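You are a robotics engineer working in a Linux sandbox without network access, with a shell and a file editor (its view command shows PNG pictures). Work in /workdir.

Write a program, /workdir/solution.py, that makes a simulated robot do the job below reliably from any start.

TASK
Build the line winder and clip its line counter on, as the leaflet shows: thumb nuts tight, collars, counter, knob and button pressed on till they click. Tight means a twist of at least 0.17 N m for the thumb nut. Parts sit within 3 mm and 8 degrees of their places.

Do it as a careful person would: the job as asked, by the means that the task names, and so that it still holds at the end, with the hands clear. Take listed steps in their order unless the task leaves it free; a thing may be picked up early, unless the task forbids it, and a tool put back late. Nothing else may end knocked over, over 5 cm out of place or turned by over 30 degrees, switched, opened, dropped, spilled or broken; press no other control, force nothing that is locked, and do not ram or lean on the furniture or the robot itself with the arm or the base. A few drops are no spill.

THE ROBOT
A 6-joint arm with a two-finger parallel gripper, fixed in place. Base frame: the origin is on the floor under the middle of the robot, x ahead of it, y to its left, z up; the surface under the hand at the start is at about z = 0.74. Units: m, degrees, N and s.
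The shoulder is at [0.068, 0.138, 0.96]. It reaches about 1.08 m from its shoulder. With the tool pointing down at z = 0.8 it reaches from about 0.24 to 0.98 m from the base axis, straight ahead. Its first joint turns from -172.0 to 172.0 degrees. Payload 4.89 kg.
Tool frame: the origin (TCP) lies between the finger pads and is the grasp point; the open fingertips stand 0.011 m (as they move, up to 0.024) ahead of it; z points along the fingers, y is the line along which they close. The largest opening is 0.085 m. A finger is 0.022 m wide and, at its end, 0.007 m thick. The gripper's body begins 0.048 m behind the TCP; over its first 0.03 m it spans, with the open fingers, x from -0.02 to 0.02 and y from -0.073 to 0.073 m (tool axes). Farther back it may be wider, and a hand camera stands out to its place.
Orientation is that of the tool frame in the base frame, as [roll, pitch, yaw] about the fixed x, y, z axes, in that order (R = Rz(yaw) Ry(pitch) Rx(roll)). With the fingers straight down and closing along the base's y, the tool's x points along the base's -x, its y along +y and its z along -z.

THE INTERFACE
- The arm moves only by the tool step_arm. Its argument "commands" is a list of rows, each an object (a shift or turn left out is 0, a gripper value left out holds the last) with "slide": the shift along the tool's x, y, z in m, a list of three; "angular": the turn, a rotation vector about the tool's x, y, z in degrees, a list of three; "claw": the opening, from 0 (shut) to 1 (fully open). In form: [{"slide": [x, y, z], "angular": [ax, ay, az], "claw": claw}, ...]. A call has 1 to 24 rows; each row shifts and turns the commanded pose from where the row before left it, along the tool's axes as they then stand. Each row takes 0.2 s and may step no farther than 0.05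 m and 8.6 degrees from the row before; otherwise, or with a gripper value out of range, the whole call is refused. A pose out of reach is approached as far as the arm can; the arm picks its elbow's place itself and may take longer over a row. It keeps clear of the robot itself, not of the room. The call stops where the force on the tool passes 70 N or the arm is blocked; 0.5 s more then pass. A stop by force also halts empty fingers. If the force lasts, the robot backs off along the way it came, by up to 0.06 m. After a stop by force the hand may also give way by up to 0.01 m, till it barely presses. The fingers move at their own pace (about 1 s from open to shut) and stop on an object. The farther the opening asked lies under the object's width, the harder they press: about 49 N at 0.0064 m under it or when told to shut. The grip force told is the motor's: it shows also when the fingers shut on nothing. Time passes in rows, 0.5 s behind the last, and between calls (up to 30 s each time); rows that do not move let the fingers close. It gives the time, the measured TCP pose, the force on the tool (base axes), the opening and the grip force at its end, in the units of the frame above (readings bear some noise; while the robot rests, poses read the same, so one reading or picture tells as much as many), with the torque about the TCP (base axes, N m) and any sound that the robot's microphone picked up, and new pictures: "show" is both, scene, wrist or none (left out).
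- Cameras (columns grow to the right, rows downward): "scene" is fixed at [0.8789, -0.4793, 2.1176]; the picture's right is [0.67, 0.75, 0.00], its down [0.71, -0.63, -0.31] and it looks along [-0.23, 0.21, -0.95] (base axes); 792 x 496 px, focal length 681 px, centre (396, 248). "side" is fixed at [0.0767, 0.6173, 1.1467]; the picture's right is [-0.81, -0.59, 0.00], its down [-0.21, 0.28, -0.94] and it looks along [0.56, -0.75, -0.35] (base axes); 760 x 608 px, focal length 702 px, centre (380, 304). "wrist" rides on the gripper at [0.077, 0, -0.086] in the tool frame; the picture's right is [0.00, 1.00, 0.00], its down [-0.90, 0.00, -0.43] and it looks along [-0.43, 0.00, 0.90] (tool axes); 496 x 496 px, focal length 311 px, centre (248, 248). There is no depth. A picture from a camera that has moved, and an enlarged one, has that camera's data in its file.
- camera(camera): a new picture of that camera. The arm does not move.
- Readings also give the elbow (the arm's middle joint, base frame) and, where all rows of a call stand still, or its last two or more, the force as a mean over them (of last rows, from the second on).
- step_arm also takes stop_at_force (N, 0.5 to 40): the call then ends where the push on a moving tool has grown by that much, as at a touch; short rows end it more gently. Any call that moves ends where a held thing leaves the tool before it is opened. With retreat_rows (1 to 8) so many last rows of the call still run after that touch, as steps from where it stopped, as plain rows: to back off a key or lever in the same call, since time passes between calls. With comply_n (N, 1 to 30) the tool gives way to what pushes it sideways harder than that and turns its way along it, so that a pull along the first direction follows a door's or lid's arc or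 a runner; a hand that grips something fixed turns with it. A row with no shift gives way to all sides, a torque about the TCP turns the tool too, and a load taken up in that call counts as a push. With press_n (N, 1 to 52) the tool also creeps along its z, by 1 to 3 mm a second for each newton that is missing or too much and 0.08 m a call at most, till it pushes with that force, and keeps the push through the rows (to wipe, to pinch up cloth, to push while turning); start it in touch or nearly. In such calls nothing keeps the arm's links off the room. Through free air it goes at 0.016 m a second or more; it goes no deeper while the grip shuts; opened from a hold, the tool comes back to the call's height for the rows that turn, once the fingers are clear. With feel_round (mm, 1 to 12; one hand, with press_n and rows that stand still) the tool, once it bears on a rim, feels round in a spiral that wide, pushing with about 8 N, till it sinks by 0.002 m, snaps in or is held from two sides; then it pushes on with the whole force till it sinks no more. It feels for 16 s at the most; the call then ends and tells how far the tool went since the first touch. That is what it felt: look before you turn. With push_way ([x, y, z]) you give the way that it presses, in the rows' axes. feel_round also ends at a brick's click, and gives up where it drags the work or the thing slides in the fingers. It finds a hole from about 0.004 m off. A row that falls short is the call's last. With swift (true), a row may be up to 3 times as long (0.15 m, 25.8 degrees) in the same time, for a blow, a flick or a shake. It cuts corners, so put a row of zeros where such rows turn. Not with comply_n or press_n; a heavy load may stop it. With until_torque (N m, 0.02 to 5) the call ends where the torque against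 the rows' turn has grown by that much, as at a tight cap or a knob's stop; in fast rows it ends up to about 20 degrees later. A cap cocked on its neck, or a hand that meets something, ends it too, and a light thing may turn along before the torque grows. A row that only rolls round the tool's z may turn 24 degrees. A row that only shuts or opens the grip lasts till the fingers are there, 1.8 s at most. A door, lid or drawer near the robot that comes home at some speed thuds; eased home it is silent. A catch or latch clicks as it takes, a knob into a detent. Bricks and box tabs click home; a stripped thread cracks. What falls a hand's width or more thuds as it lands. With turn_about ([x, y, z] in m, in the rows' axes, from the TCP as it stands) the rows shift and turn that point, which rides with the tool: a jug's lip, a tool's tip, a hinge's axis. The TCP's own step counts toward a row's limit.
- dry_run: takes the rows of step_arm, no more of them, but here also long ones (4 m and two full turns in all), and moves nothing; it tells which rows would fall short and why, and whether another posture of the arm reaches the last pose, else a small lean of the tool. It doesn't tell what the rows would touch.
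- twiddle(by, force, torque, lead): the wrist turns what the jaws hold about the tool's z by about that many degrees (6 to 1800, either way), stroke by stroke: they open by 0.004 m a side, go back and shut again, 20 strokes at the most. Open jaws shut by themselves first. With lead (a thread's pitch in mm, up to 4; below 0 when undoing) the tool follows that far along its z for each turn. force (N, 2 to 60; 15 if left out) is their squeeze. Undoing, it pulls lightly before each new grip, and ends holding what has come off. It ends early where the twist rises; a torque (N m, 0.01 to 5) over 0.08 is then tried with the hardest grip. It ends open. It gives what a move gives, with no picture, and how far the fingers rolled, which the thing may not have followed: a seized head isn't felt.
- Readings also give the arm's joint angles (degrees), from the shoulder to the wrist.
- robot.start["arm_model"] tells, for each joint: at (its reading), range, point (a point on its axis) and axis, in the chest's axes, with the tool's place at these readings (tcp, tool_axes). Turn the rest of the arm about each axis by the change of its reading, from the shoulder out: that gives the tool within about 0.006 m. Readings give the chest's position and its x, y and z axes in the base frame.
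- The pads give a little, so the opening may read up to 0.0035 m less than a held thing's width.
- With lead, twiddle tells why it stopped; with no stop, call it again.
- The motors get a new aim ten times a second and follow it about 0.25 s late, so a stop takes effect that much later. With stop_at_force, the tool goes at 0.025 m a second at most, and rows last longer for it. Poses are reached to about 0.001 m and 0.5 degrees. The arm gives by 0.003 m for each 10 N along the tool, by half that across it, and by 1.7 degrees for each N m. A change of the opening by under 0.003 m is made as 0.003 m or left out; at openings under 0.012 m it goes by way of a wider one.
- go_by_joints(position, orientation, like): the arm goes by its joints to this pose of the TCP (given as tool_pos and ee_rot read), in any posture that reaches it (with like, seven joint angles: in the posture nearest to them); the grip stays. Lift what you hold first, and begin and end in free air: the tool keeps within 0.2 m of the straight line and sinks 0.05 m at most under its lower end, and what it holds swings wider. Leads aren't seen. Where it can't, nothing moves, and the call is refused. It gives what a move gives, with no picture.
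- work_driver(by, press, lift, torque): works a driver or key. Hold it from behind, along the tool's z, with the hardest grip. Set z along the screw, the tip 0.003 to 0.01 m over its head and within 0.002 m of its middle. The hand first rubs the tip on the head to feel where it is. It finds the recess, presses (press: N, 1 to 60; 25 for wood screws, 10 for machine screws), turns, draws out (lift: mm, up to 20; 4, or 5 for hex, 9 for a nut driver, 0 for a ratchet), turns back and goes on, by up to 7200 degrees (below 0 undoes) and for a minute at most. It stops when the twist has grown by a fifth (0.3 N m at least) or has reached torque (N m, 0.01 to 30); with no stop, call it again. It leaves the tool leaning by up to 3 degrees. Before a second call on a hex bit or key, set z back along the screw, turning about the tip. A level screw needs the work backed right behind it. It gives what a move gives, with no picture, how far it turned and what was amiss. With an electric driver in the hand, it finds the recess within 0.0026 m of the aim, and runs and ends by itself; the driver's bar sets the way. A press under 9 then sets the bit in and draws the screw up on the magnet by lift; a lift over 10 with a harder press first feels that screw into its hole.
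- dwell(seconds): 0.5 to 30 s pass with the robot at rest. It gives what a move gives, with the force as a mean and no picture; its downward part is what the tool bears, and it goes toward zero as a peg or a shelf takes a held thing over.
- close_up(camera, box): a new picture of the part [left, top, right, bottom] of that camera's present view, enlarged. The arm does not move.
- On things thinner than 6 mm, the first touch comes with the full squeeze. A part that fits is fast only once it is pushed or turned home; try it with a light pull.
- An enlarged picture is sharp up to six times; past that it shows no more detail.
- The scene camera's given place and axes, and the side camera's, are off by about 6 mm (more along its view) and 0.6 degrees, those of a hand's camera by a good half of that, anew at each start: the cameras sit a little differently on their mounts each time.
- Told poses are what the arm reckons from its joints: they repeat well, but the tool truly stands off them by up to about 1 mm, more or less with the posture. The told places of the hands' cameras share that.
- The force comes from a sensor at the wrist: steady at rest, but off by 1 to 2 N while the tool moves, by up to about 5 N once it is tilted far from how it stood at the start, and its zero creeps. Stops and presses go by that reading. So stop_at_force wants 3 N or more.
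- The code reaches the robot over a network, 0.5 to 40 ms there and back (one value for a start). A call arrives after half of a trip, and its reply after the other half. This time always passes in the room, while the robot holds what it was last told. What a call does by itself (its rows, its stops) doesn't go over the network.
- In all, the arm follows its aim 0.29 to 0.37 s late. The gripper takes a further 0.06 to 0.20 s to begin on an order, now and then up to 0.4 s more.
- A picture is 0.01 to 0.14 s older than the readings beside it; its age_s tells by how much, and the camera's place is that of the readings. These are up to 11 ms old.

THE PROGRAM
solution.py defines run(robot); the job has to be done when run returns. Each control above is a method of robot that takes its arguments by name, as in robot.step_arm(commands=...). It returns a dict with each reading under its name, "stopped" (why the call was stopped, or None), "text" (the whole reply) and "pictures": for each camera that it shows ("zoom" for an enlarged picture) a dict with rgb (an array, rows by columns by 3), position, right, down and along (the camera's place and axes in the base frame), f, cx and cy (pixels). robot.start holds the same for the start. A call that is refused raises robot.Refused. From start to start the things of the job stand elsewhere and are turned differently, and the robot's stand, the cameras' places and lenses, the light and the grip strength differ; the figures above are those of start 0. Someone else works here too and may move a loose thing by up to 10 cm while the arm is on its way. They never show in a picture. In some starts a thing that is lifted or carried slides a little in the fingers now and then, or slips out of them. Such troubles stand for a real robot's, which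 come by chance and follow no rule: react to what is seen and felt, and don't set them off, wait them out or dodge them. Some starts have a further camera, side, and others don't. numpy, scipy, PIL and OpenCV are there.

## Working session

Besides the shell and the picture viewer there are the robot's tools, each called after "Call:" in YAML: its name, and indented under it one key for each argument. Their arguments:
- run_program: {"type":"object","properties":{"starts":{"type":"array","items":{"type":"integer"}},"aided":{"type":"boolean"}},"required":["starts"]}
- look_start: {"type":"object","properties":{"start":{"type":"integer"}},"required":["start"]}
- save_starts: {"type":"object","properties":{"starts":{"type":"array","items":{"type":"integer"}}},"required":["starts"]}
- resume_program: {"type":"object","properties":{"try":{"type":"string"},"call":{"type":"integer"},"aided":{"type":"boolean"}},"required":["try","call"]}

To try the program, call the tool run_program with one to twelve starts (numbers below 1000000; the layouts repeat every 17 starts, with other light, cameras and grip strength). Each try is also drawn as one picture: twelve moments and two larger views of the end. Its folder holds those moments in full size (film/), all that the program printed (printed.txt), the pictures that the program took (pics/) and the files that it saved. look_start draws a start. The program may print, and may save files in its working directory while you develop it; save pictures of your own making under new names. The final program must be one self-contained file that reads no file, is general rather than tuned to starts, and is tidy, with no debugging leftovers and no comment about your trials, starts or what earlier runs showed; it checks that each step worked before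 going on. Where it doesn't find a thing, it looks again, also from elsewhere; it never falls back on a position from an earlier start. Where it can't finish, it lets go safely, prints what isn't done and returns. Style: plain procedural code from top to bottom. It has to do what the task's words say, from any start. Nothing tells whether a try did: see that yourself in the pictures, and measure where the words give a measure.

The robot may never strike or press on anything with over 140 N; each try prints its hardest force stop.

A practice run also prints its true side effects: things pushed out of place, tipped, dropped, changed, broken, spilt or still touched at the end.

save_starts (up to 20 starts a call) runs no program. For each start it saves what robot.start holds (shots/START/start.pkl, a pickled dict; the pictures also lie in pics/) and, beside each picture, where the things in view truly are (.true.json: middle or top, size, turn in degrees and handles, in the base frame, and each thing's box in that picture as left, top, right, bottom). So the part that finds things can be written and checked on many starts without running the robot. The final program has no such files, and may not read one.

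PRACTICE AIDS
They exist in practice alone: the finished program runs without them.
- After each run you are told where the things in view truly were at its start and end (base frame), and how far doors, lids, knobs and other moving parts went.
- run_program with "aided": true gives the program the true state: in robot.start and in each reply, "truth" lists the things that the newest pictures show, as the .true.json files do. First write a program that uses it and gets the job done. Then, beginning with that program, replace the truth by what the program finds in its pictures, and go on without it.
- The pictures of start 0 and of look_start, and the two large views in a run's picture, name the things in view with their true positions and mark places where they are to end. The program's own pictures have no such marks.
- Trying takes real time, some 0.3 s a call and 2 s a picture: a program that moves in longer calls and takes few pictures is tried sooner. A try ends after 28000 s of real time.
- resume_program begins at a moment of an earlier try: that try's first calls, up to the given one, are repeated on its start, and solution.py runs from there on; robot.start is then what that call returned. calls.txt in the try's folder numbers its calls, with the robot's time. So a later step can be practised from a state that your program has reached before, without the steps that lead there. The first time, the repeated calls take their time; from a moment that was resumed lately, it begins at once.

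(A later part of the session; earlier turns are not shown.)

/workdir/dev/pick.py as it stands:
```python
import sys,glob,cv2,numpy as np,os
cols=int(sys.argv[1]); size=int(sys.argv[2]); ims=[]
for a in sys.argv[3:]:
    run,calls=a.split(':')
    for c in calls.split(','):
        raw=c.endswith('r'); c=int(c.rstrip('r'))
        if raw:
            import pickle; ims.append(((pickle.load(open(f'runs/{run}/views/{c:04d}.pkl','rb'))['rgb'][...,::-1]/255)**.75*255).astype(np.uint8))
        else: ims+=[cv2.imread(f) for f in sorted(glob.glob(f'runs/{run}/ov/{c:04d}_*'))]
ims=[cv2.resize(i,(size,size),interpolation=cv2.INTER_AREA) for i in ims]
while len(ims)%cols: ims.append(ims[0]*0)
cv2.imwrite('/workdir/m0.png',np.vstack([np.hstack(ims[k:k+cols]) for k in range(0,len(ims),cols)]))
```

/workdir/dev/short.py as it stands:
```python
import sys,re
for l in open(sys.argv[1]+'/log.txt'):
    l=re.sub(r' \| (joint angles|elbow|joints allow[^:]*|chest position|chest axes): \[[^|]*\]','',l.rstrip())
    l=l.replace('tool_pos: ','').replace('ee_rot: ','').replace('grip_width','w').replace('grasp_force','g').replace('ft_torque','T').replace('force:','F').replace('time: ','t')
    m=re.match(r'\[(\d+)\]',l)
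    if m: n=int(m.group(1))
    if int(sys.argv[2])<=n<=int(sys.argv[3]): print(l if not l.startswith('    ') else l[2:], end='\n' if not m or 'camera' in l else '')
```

```bash
cd /workdir && python3 dev/short.py runs/020_start71 56 69 | cut -c1-330; echo; python3 dev/short.py runs/020_start74 56 64 | cut -c1-330; echo; python3 dev/short.py runs/020_start79 240 253 | cut -c1-330; echo;  python3 dev/short.py runs/020_start73 578 600 | cut -c1-330
```

```text
[56] close_up {'camera': 'wrist', 'box': [30, 58, 468, 496]}
## locate axle upright fit 0.76 [-3.46 -0.9  -0.1 ] [-0.08  0.05  0.19]
[57] step_arm {'commands': 2}  t87.9 | [0.3244, 0.6336, 0.8223] | [180.0, -0.1, 137.9] | F [0.2, 0.8, 0.3] | T: [-0.1, 0.02, 0.02] | w: 0.0408 | g: 0.1
[58] step_arm {'commands': 5, 'stop_at_force': 7}  t89.5 | [0.3245, 0.6338, 0.797] | [180.0, -0.1, 137.9] | F [-0.4, 0.4, 0.7] | T: [-0.05, -0.04, 0.02] | w: 0.0408 | g: 0.1
[59] step_arm {'commands': 1}  t90.9 | [0.3244, 0.6338, 0.7971] | [180.0, -0.1, 137.9] | F [0.0, 0.4, 0.8] | mean F [-0.28, 0.25, 1.3] | T: [0.02, -0.13, 0.0] | w: 0.032 | g: 52.7
## gripped axle upright 32.0 31.7 [0.  0.4 0.8] 52.7
[60] step_arm {'commands': 3}  t92.1 | [0.3246, 0.6337, 0.8327] | [180.0, -0.1, 137.9] | F [0.0, -0.1, -1.7] | T: [0.03, 0.01, -0.01] | w: 0.032 | g: 51.3
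[61] step_arm {'commands': 16}  t96.5 | [0.5624, 0.3461, 0.8422] | [179.8, 0.2, 135.0] | F [0.2, 0.2, -2.3] | T: [-0.03, 0.03, 0.01] | w: 0.032 | g: 51.7
[62] camera {'camera': 'wrist'}
## in hand axle upright fit 0.35 [0.67 0.42 0.05] [-0.04  0.2   0.  ]
## slid axle upright fit 0.79 [-0.03  0.26  6.78] [0.14 1.74 0.13]
[63] close_up {'camera': 'wrist', 'box': [34, 0, 456, 422]}
## host axle upright fit 0.84 [ 0.32  0.21 -0.1 ] [-0.09  0.03 -0.04]
[64] step_arm {'commands': 2}  t98.0 | [0.5299, 0.378, 0.842] | [179.6, 1.7, 135.0] | F [0.6, 0.2, -0.2] | T: [-0.04, 0.07, 0.0] | w: 0.0 | g: 12.4 | stopped in row 2: the held thing left the tool; the commanded pose is now the measured one
## LOST axle upright t98.0 [0.5299, 0.378, 0.842] [179.6, 1.7, 135.0] F [0.6, 0.2, -0.2] T: [-0.04, 0.07, 0.0] w: 0.0 g: 12.4 joint angles: [26.6, 26.6, 0.0, 104.5, 1
[65] step_arm {'commands': 1}  t99.3 | [0.53, 0.3779, 0.8421] | [179.6, 1.6, 135.0] | F [0.4, 0.2, 0.1] | mean F [0.5, 0.25, 0.08] | T: [-0.02, 0.04, 0.0] | w: 0.0408 | g: 0.0
[66] step_arm {'commands': 3}  t100.6 | [0.529, 0.379, 0.8924] | [179.6, 1.6, 135.0] | F [0.0, -0.1, 0.2] | T: [0.01, 0.0, 0.0] | w: 0.0404 | g: 0.1
[67] step_arm {'commands': 1}  t102.0 | [0.529, 0.379, 0.8924] | [179.6, 1.6, 135.0] | F [0.1, 0.0, 0.2] | mean F [0.18, 0.01, 0.25] | T: [-0.01, 0.02, -0.02] | w: 0.0852 | g: 0.1
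[68] camera {'camera': 'wrist'}
## hangs axle upright fit 0.33 [-0.56  0.31 -9.92] [-0.74  2.32 -0.65]
## forget axle upright
[69] step_arm {'commands': 1}  t102.9 | [0.529, 0.379, 0.8924] | [179.6, 1.6, 135.0] | F [0.1, -0.1, 0.3] | mean F [0.2, 0.0, 0.25] | T: [0.01, 0.03, -0.01] | w: 0.0852 | g: 0.1

[56] close_up {'camera': 'wrist', 'box': [37, 76, 457, 496]}
## locate axle upright fit 0.83 [ 0.08  1.23 -0.05] [-0.09 -0.1  -0.17]
[57] step_arm {'commands': 2}  t90.0 | [0.5108, 0.8025, 0.8215] | [-180.0, -14.9, 130.6] | F [-0.5, 0.4, -0.8] | T: [-0.06, -0.08, 0.02] | w: 0.0411 | g: 0.0
[58] step_arm {'commands': 5, 'stop_at_force': 7}  t91.7 | [0.5059, 0.808, 0.7979] | [-180.0, -14.9, 130.6] | F [-0.9, 0.3, -0.5] | T: [-0.04, -0.14, -0.01] | w: 0.0411 | g: 0.1
[59] step_arm {'commands': 1}  t92.9 | [0.5059, 0.8079, 0.7979] | [-180.0, -14.9, 130.6] | F [-1.2, -0.5, -0.6] | mean F [-0.93, 0.07, -0.1] | T: [0.08, -0.22, -0.01] | w: 0.0321 | g: 48.7
## gripped axle upright 32.1 31.7 [-1.2 -0.5 -0.6] 48.7
[60] step_arm {'commands': 3}  t94.2 | [0.5067, 0.8077, 0.8326] | [-179.9, -14.9, 130.6] | F [-1.1, 0.2, -3.1] | T: [-0.01, -0.14, -0.02] | w: 0.0321 | g: 48.5
[61] step_arm {'commands': 16}  t98.6 | [0.6589, 0.4608, 0.8427] | [-179.9, -15.3, 134.9] | F [-0.9, 0.5, -0.4] | T: [-0.08, -0.13, 0.02] | w: 0.0 | g: 18.1 | heard: thud | stopped in row 16: the held thing left the tool; the commanded pose is now the measured one
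## LOST axle upright t98.6 [0.6589, 0.4608, 0.8427] [-179.9, -15.3, 134.9] F [-0.9, 0.5, -0.4] T: [-0.08, -0.13, 0.02] w: 0.0 g: 18.1 joint angles: [22.8, 45.5, 0.0,
[62] step_arm {'commands': 1}  t100.1 | [0.659, 0.4608, 0.8425] | [180.0, -15.2, 134.9] | F [-0.7, 0.4, -0.3] | mean F [-0.74, 0.31, -0.36] | T: [-0.08, -0.11, 0.03] | w: 0.0408 | g: 0.2
[63] step_arm {'commands': 3}  t101.3 | [0.6683, 0.4517, 0.8911] | [180.0, -15.2, 134.9] | F [-1.2, 0.0, -0.7] | T: [0.0, -0.17, -0.03] | w: 0.0408 | g: 0.0
## forget axle upright
[64] step_arm {'commands': 1}  t102.8 | [0.6684, 0.4517, 0.891] | [180.0, -15.2, 134.9] | F [-1.0, 0.3, -0.7] | mean F [-1.12, 0.17, -0.82] | T: [-0.05, -0.15, -0.02] | w: 0.0852 | g: 0.0

[240] close_up {'camera': 'wrist', 'box': [183, 196, 321, 334]}
## locate felt washer fit 0.87 [-0.    1.02  0.01] [-0.04  0.   -1.32]
[241] step_arm {'commands': 2}  t538.1 | [0.7934, -0.543, 0.8034] | [164.9, 0.3, 88.9] | F [0.0, -1.0, -0.6] | T: [0.14, -0.06, 0.06] | w: 0.0449 | g: 0.1
[242] step_arm {'commands': 5, 'stop_at_force': 7}  t539.8 | [0.7997, -0.5429, 0.7792] | [164.9, 0.3, 88.9] | F [0.1, -1.4, -1.1] | T: [0.19, -0.05, 0.06] | w: 0.0449 | g: 0.1
[243] step_arm {'commands': 1}  t540.8 | [0.7997, -0.543, 0.7797] | [164.9, 0.3, 88.9] | F [0.1, -1.0, -0.9] | mean F [0.1, -1.14, -0.36] | T: [0.13, -0.03, 0.05] | w: 0.0343 | g: 4.9
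[244] step_arm {'commands': 6}  t542.7 | [0.7998, -0.543, 0.7797] | [164.9, 0.3, 88.9] | F [-0.1, -1.1, -0.4] | mean F [0.01, -1.08, -0.46] | T: [0.16, -0.04, 0.06] | w: 0.0343 | g: 4.7
## gripped felt washer 34.3 35.4 [-0.1 -1.1 -0.4] 4.7
[245] step_arm {'commands': 3}  t544.0 | [0.7997, -0.5427, 0.8146] | [164.9, 0.3, 88.9] | F [-0.2, -1.2, -0.6] | T: [0.17, -0.07, 0.04] | w: 0.0343 | g: 4.8
[246] step_arm {'commands': 14}  t546.7 | [0.79, -0.3441, 0.8698] | [172.8, -1.0, 89.0] | F [0.5, -1.2, -0.9] | T: [0.19, 0.01, 0.05] | w: 0.0329 | g: 0.0 | stopped in row 8: the held thing left the tool; the commanded pose is now the measured one
## LOST felt washer t546.7 [0.79, -0.3441, 0.8698] [172.8, -1.0, 89.0] F [0.5, -1.2, -0.9] T: [0.19, 0.01, 0.05] w: 0.0329 g: 0.0 joint angles: [-36.3, 46.6, 0.0, 66
[247] step_arm {'commands': 1}  t548.0 | [0.79, -0.3443, 0.8698] | [172.8, -1.0, 89.0] | F [0.1, -1.4, -0.7] | mean F [0.21, -1.37, -0.64] | T: [0.21, -0.04, 0.05] | w: 0.0437 | g: 0.0
[248] step_arm {'commands': 2}  t549.1 | [0.7846, -0.3453, 0.9097] | [172.7, -1.0, 89.0] | F [0.2, -1.1, -0.7] | T: [0.16, -0.03, 0.01] | w: 0.0437 | g: 0.1
## forget felt washer
[249] step_arm {'commands': 1}  t550.5 | [0.7846, -0.3454, 0.9096] | [172.8, -1.0, 89.0] | F [0.1, -1.7, -1.3] | mean F [0.14, -1.38, -1.13] | T: [0.25, -0.05, 0.02] | w: 0.0848 | g: 0.0
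[250] step_arm {'commands': 3}  t551.8 | [0.7973, -0.375, 0.9694] | [180.0, -10.3, 100.3] | F [-0.1, -1.2, -1.4] | T: [0.17, -0.05, 0.0] | w: 0.0848 | g: 0.1
[251] camera {'camera': 'wrist'}
[252] close_up {'camera': 'wrist', 'box': [238, 286, 322, 370]}
##       try felt washer 0 0.35 0.23
##       try felt washer 0 0.35 0.23
##       try felt washer 1 0.84 0.7
## identify felt washer fit 0.70 [ 118.2  -408.32    4.02] [88.02  0.08 -0.27]
## STUCK the felt washer can't be gripped where it lies
[253] step_arm {'commands': 3}  t556.2 | [0.7169, -0.3335, 0.9902] | [-179.8, -10.6, 98.9] | F [-0.1, -1.2, -0.2] | T: [0.19, -0.03, 0.0] | w: 0.0848 | g: 0.1

[578] step_arm {'commands': 21, 'until_torque': 0.25}  t1037.1 | [0.6104, 0.2382, 0.794] | [179.9, 0.1, -55.4] | F [-1.6, -1.0, 1.2] | T: [0.12, 0.02, -0.23] | w: 0.0239 | g: 46.8 | stopped in row 4: the torque grew by the amount asked; the commanded pose is now the measured one
##    turn 1 -0.9 -120.0 120.0 stopped in row 4: the torque grew by the amount asked; the commanded pose is now the measured one [0.12, 0.02, -0.23] [-1.6 -1.   1.2] 23.9
[579] step_arm {'commands': 1}  t1038.2 | [0.6104, 0.2382, 0.794] | [179.9, 0.1, -54.8] | F [-0.1, -1.1, -0.1] | mean F [-0.24, -0.7, -0.11] | T: [0.16, 0.0, 0.0] | w: 0.0288 | g: 0.1
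[580] step_arm {'commands': 2}  t1039.2 | [0.6103, 0.2383, 0.8343] | [179.9, 0.0, -54.8] | F [-0.5, -0.9, -0.7] | T: [0.12, -0.06, 0.0] | w: 0.0288 | g: 0.1
[581] step_arm {'commands': 1}  t1040.8 | [0.6104, 0.2383, 0.8344] | [179.9, 0.1, -54.8] | F [-0.8, -0.7, -0.5] | mean F [-0.6, -0.61, -0.52] | T: [0.09, -0.1, 0.0] | w: 0.0853 | g: 0.1
[582] close_up {'camera': 'wrist', 'box': [196, 204, 302, 310]}
## seated thumb nut 4 fit 0.77 [0.51 0.17 0.2 ] [-0.11 -0.14 -0.  ]
## DONE thumb nut 4 1040.8 cpu 73
[583] step_arm {'commands': 1}  t1042.7 | [0.6104, 0.2383, 0.8344] | [179.9, 0.1, -54.8] | F [-0.5, -0.7, -0.5] | mean F [-0.64, -0.62, -0.52] | T: [0.1, -0.05, -0.01] | w: 0.0504 | g: 0.1
[584] step_arm {'commands': 10}  t1045.3 | [0.9205, 0.3058, 0.809] | [180.0, -0.1, -68.8] | F [-0.2, -0.8, -0.3] | T: [0.12, -0.03, 0.0] | w: 0.0504 | g: 0.1
[585] step_arm {'commands': 1}  t1046.2 | [0.9221, 0.3038, 0.8092] | [-179.9, -0.1, -68.8] | F [-1.1, -0.4, 0.1] | T: [0.07, -0.13, 0.01] | w: 0.0504 | g: 0.1
[586] close_up {'camera': 'wrist', 'box': [173, 174, 325, 326]}
## locate counter shoe fit 0.95 [-0.97 -0.32 -0.05] [0.08 0.01 0.34]
[587] step_arm {'commands': 2}  t1047.4 | [0.9208, 0.3034, 0.7893] | [180.0, -0.1, -68.8] | F [-0.1, -0.9, -0.2] | T: [0.13, 0.01, 0.01] | w: 0.0504 | g: 0.1
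[588] step_arm {'commands': 6, 'stop_at_force': 7}  t1049.2 | [0.921, 0.3036, 0.7644] | [-179.9, -0.1, -68.7] | F [-0.4, -0.5, -0.5] | T: [0.06, -0.05, 0.01] | w: 0.0504 | g: 0.0
[589] step_arm {'commands': 1}  t1051.6 | [0.9209, 0.3037, 0.7642] | [-179.9, -0.1, -68.6] | F [-0.2, -0.1, -0.4] | mean F [-0.28, -0.45, -0.35] | T: [0.02, -0.03, 0.01] | w: 0.042 | g: 45.6
## gripped counter shoe 42.0 41.7 [-0.2 -0.1 -0.4] 45.6
[590] step_arm {'commands': 3}  t1052.9 | [0.9208, 0.3037, 0.799] | [-179.9, -0.1, -68.6] | F [0.6, -0.3, -0.6] | T: [0.05, 0.1, -0.02] | w: 0.042 | g: 45.5
[591] step_arm {'commands': 16}  t1056.8 | [0.6214, 0.292, 0.8697] | [-180.0, 0.0, -126.4] | F [-0.1, -0.4, -0.6] | T: [0.06, 0.0, 0.0] | w: 0.0 | g: 12.7 | heard: thud | stopped in row 13: the held thing left the tool; the commanded pose is now the measured one
## LOST counter shoe t1056.8 [0.6214, 0.292, 0.8697] [-180.0, 0.0, -126.4] F [-0.1, -0.4, -0.6] T: [0.06, 0.0, 0.0] w: 0.0 g: 12.7 joint angles: [15.2, 27.7, 0.0, 97.
[592] step_arm {'commands': 1}  t1058.4 | [0.6215, 0.2921, 0.8696] | [-180.0, 0.0, -126.4] | F [-0.1, -0.6, -0.3] | mean F [0.23, -0.38, -0.2] | T: [0.08, -0.01, 0.01] | w: 0.0508 | g: 0.1
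[593] step_arm {'commands': 2}  t1059.5 | [0.6214, 0.2919, 0.9101] | [-180.0, 0.1, -126.4] | F [-0.8, -0.8, -0.4] | T: [0.11, -0.1, 0.0] | w: 0.0508 | g: 0.0
## forget counter shoe
[594] step_arm {'commands': 1}  t1060.9 | [0.6214, 0.2919, 0.9102] | [-180.0, 0.1, -126.4] | F [-0.9, -0.8, -0.3] | mean F [-0.99, -0.68, -0.29] | T: [0.11, -0.12, 0.01] | w: 0.0848 | g: 0.1
[595] step_arm {'commands': 6}  t1062.8 | [0.6514, 0.3001, 0.9695] | [-179.9, -10.6, -164.9] | F [0.8, -0.2, -1.0] | T: [0.03, 0.14, -0.03] | w: 0.0848 | g: 0.0
[596] camera {'camera': 'wrist'}
[597] close_up {'camera': 'wrist', 'box': [215, 217, 307, 309]}
##       try counter shoe 0 0.91 0.65
##       try counter shoe 0 0.76 0.42
##       try counter shoe 1 0.49 0.19
##       try counter shoe 1 0.44 0.19
##       try counter shoe 2 0.52 0.12
##       try counter shoe 2 0.41 0.08
##       try counter shoe 3 0.72 0.41
##       try counter shoe 3 0.56 0.24
##       try counter shoe 4 0.43 0.19
##       try counter shoe 4 0.43 0.16
##       try counter shoe 5 0.47 0.23
##       try counter shoe 5 0.46 0.14
##       try counter shoe 6 0.5 0.22
##       try counter shoe 6 0.47 0.19
##       try counter shoe 7 0.5 0.24
##       try counter shoe 7 0.48 0.17
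##       try counter shoe 8 0.42 0.05
##       try counter shoe 8 0.34 0.03
##       try counter shoe 9 0.38 0.05
##       try counter shoe 9 0.29 0.06
##       try counter shoe 10 0.49 0.11
##       try counter shoe 10 0.4 0.04
## identify counter shoe fit 0.65 [  41.89 -131.71   10.17] [ 0.   -0.04 -7.58]
[598] step_arm {'commands': 1}  t1070.1 | [0.6514, 0.3, 0.9696] | [-180.0, -10.7, -164.8] | F [0.3, -0.6, -0.8] | mean F [0.44, -0.3, -0.81] | T: [0.08, 0.06, -0.04] | w: 0.0508 | g: 0.1
[599] step_arm {'commands': 6}  t1072.0 | [0.691, 0.3214, 0.8191] | [-179.9, 0.1, -142.8] | F [0.8, 0.0, -0.3] | T: [0.0, 0.11, 0.02] | w: 0.0508 | g: 0.1
[600] close_up {'camera': 'wrist', 'box': [170, 172, 322, 324]}
## locate counter shoe fit 0.95 [-0.81 -0.52 -0.08] [ 0.02 -0.03  0.02]
```

```bash
cd /workdir && ls runs/020_start71/views runs/020_start74/views | tr '\n' ' '; ls runs/020_start79/views | tail -4;  ls runs/020_start71/ov | tail -12
```

```text
runs/020_start71/views: 0002.pkl 0004.pkl 0011.pkl 0013.pkl 0015.pkl 0017.pkl 0019.pkl 0022.pkl 0024.pkl 0026.pkl 0028.pkl 0029.pkl 0030.pkl 0031.pkl 0032.pkl 0033.pkl 0034.pkl 0035.pkl 0036.pkl 0038.pkl 0040.pkl 0041.pkl 0042.pkl 0043.pkl 0045.pkl 0046.pkl 0050.pkl 0052.pkl 0053.pkl 0056.pkl 0062.pkl 0063.pkl 0068.pkl 0071.pkl 0073.pkl 0075.pkl 0077.pkl 0079.pkl 0081.pkl 0084.pkl 0086.pkl 0089.pkl 0092.pkl 0094.pkl 0097.pkl 0099.pkl 0101.pkl  runs/020_start74/views: 0002.pkl 0004.pkl 0011.pkl 0013.pkl 0015.pkl 0017.pkl 0019.pkl 0022.pkl 0024.pkl 0026.pkl 0028.pkl 0029.pkl 0030.pkl 0031.pkl 0032.pkl 0035.pkl 0036.pkl 0037.pkl 0039.pkl 0040.pkl 0041.pkl 0042.pkl 0043.pkl 0044.pkl 0045.pkl 0047.pkl 0048.pkl 0050.pkl 0052.pkl 0053.pkl 0056.pkl 0066.pkl 0068.pkl 0070.pkl 0072.pkl 0074.pkl 0076.pkl 0078.pkl 0080.pkl 0083.pkl 0085.pkl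 0087.pkl 0089.pkl 0091.pkl 0236.pkl
0240.pkl
0251.pkl
0252.pkl
0035_008_identify_jog_button.jpg
0036_009_identify_speed_knob.jpg
0041_010_identify_line_counter.jpg
0042_011_identify_counter_shoe.jpg
0043_012_identify_thumb_nut_4.jpg
0046_013_identify_counter_rail.jpg
0053_014_identify_axle_rack.jpg
0056_015_locate_axle_upright.jpg
0062_016_in_hand_axle_upright.jpg
0062_017_slid_axle_upright.jpg
0063_018_host_axle_upright.jpg
0068_019_hangs_axle_upright.jpg
```

```bash
cd /workdir && python3 dev/pick.py 3 496 020_start71:62r,68,71r 020_start74:66r,68r 020_start79:251r
```

```text
(no output)
```

View /workdir/m0.png

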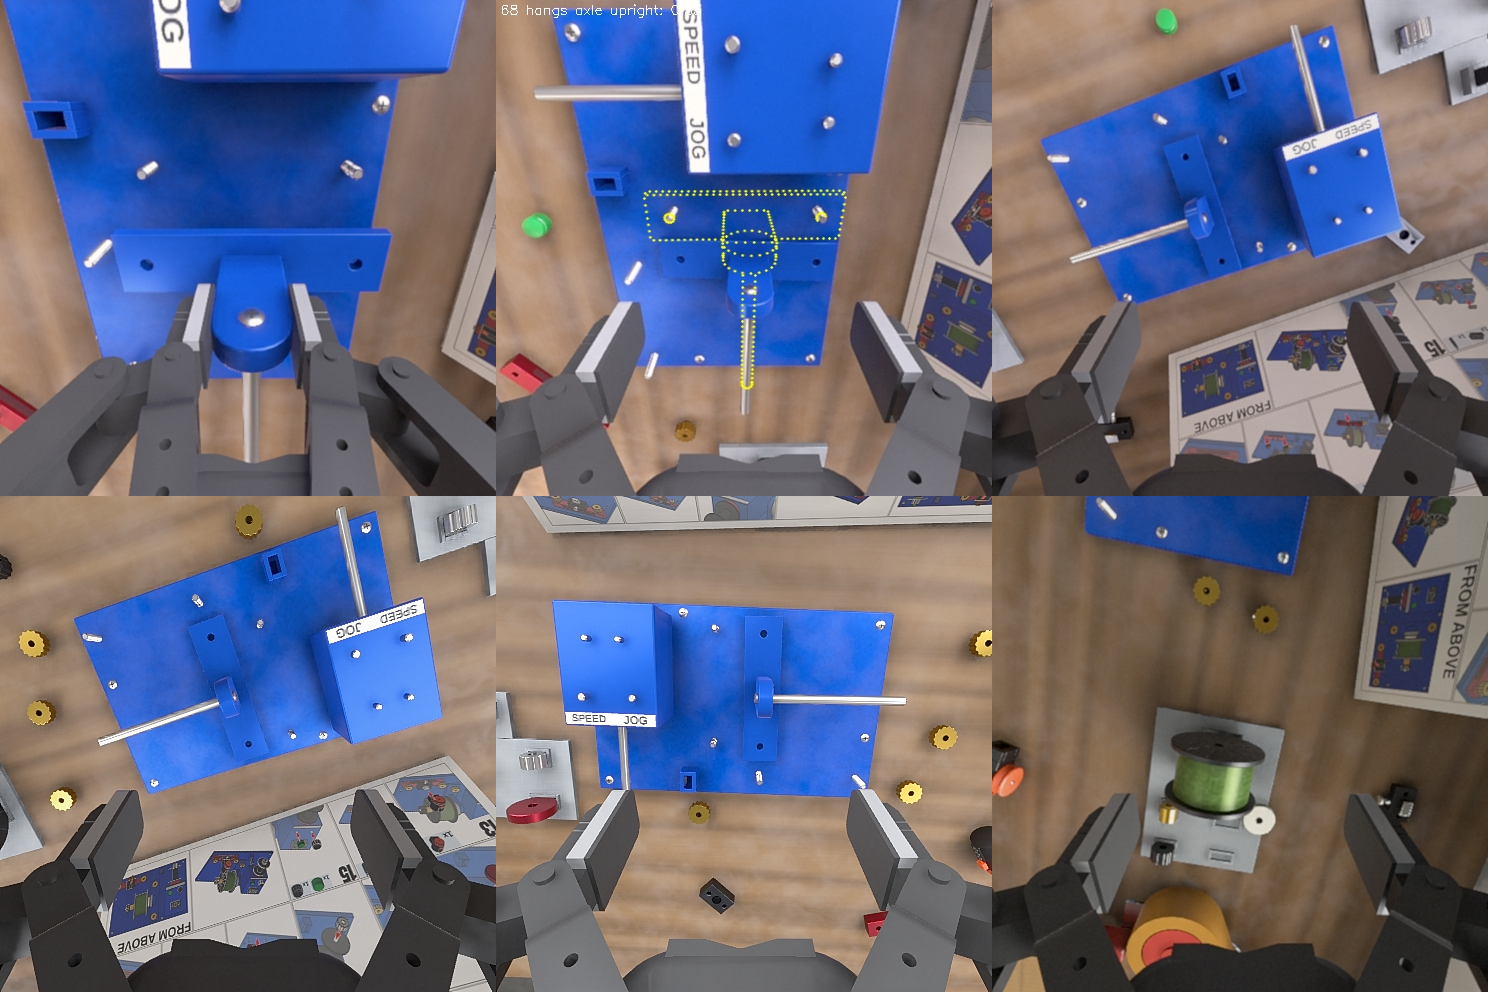

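```bash
cd /workdir && f(){ grep -v "      try" runs/020_start$1/say.txt | awk -F'[][]' -v a=$2 -v b=$3 '$2>=a && $2<=b' | cut -c1-140; echo; }; f 68 556 566; f 78 515 525; f 72 628 712 | grep -v "^\[[0-9]*\] try" 
```

```text
[558] locate counter shoe fit 0.03 [-0.56  5.53  0.  ] [-0.    0.    6.08]
[558] forget counter shoe
[563] identify counter shoe fit 0.78 [ 290.67 -266.36    0.02] [ -0.03   0.03 115.47]

[517] locate thumb nut 4 fit 0.02 [-0.91  1.11  0.  ] [ 0. -0. -0.]
[517] forget thumb nut 4
[521] identify thumb nut 4 fit 0.64 [-247.82 -125.65   -0.09] [  0.01   0.   -44.95]
[524] locate thumb nut 4 fit 0.68 [-0.73 -0.35 -0.01] [-0.    0.01  0.  ]

[628] locate speed knob fit 0.67 [ 4.58  2.24 -0.  ] [-0. -0. -0.]
[632] gripped speed knob 20.9 21.2 [-0.4 -0.2  1.1] 43.3
[635] in hand speed knob fit 0.45 [-0.88 -0.19  0.03] [-0.01 -0.34  0.  ]
[635] slid speed knob fit 0.58 [1.22 0.18 3.99] [  0.02 -33.5    0.01]
[636] host speed knob fit 0.97 [-0.58  0.05 -0.18] [0.03 0.   0.04]
[657] in hand speed knob fit 0.76 [ 0.46 -0.12  0.02] [ 0.   -0.46 -0.01]
[658] host speed knob fit 0.99 [-0.91 -0.08  0.02] [-0.    0.    0.04]
[690] locate speed knob fit 0.13 [-0.45  6.3   0.  ] [-0.  0.  0.]
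[690] forget speed knob
[694] identify speed knob fit 0.64 [-270.38 -199.97    0.04] [  0.01   0.01 -44.78]
[697] locate speed knob fit 0.92 [-1.01 -0.   -0.07] [-0.01  0.05  0.  ]
[700] gripped speed knob 20.9 21.2 [-0.5 -0.4  0.8] 43.0
[703] in hand speed knob fit 0.83 [0.37 0.3  0.1 ] [ 0.02  0.72 -0.  ]
[704] host speed knob fit 0.97 [-0.59  0.11 -0.16] [0.04 0.01 0.04]
[712]    slid 1.46 [-1.3 -1.2  5. ]
```

```bash
cd /workdir && ls runs/020_start76/ov | grep -E "rack|locate_(braid|brass|axle_c|take|shaft|line_g|drive)"; ls runs/020_start76/views | tail -2;  ls runs/020_start72/ov | sed -n '/063[0-9]/,/069[0-9]/p' | tr '\n' ' '
```

```text
0029_002_identify_shaft_rack.jpg
0054_016_identify_axle_rack.jpg
0266_037_locate_braid_spool.jpg
0286_041_locate_brass_spacer.jpg
0313_045_locate_axle_collar.jpg
0332_049_locate_drive_disc.jpg
0359_053_locate_take-up_spool.jpg
0379_057_locate_shaft_collar.jpg
0611_085_locate_line_guide.jpg
0676.pkl
0677.pkl
0635_091_in_hand_speed_knob.jpg 0635_092_slid_speed_knob.jpg 0636_093_host_speed_knob.jpg 0657_094_in_hand_speed_knob.jpg 0658_095_host_speed_knob.jpg 0690_096_locate_speed_knob.jpg 
```

```bash
cd /workdir && python3 dev/pick.py 4 400 020_start76:29r,54r,313r,379r 020_start72:628,635,657
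```

```text
(no output)
```

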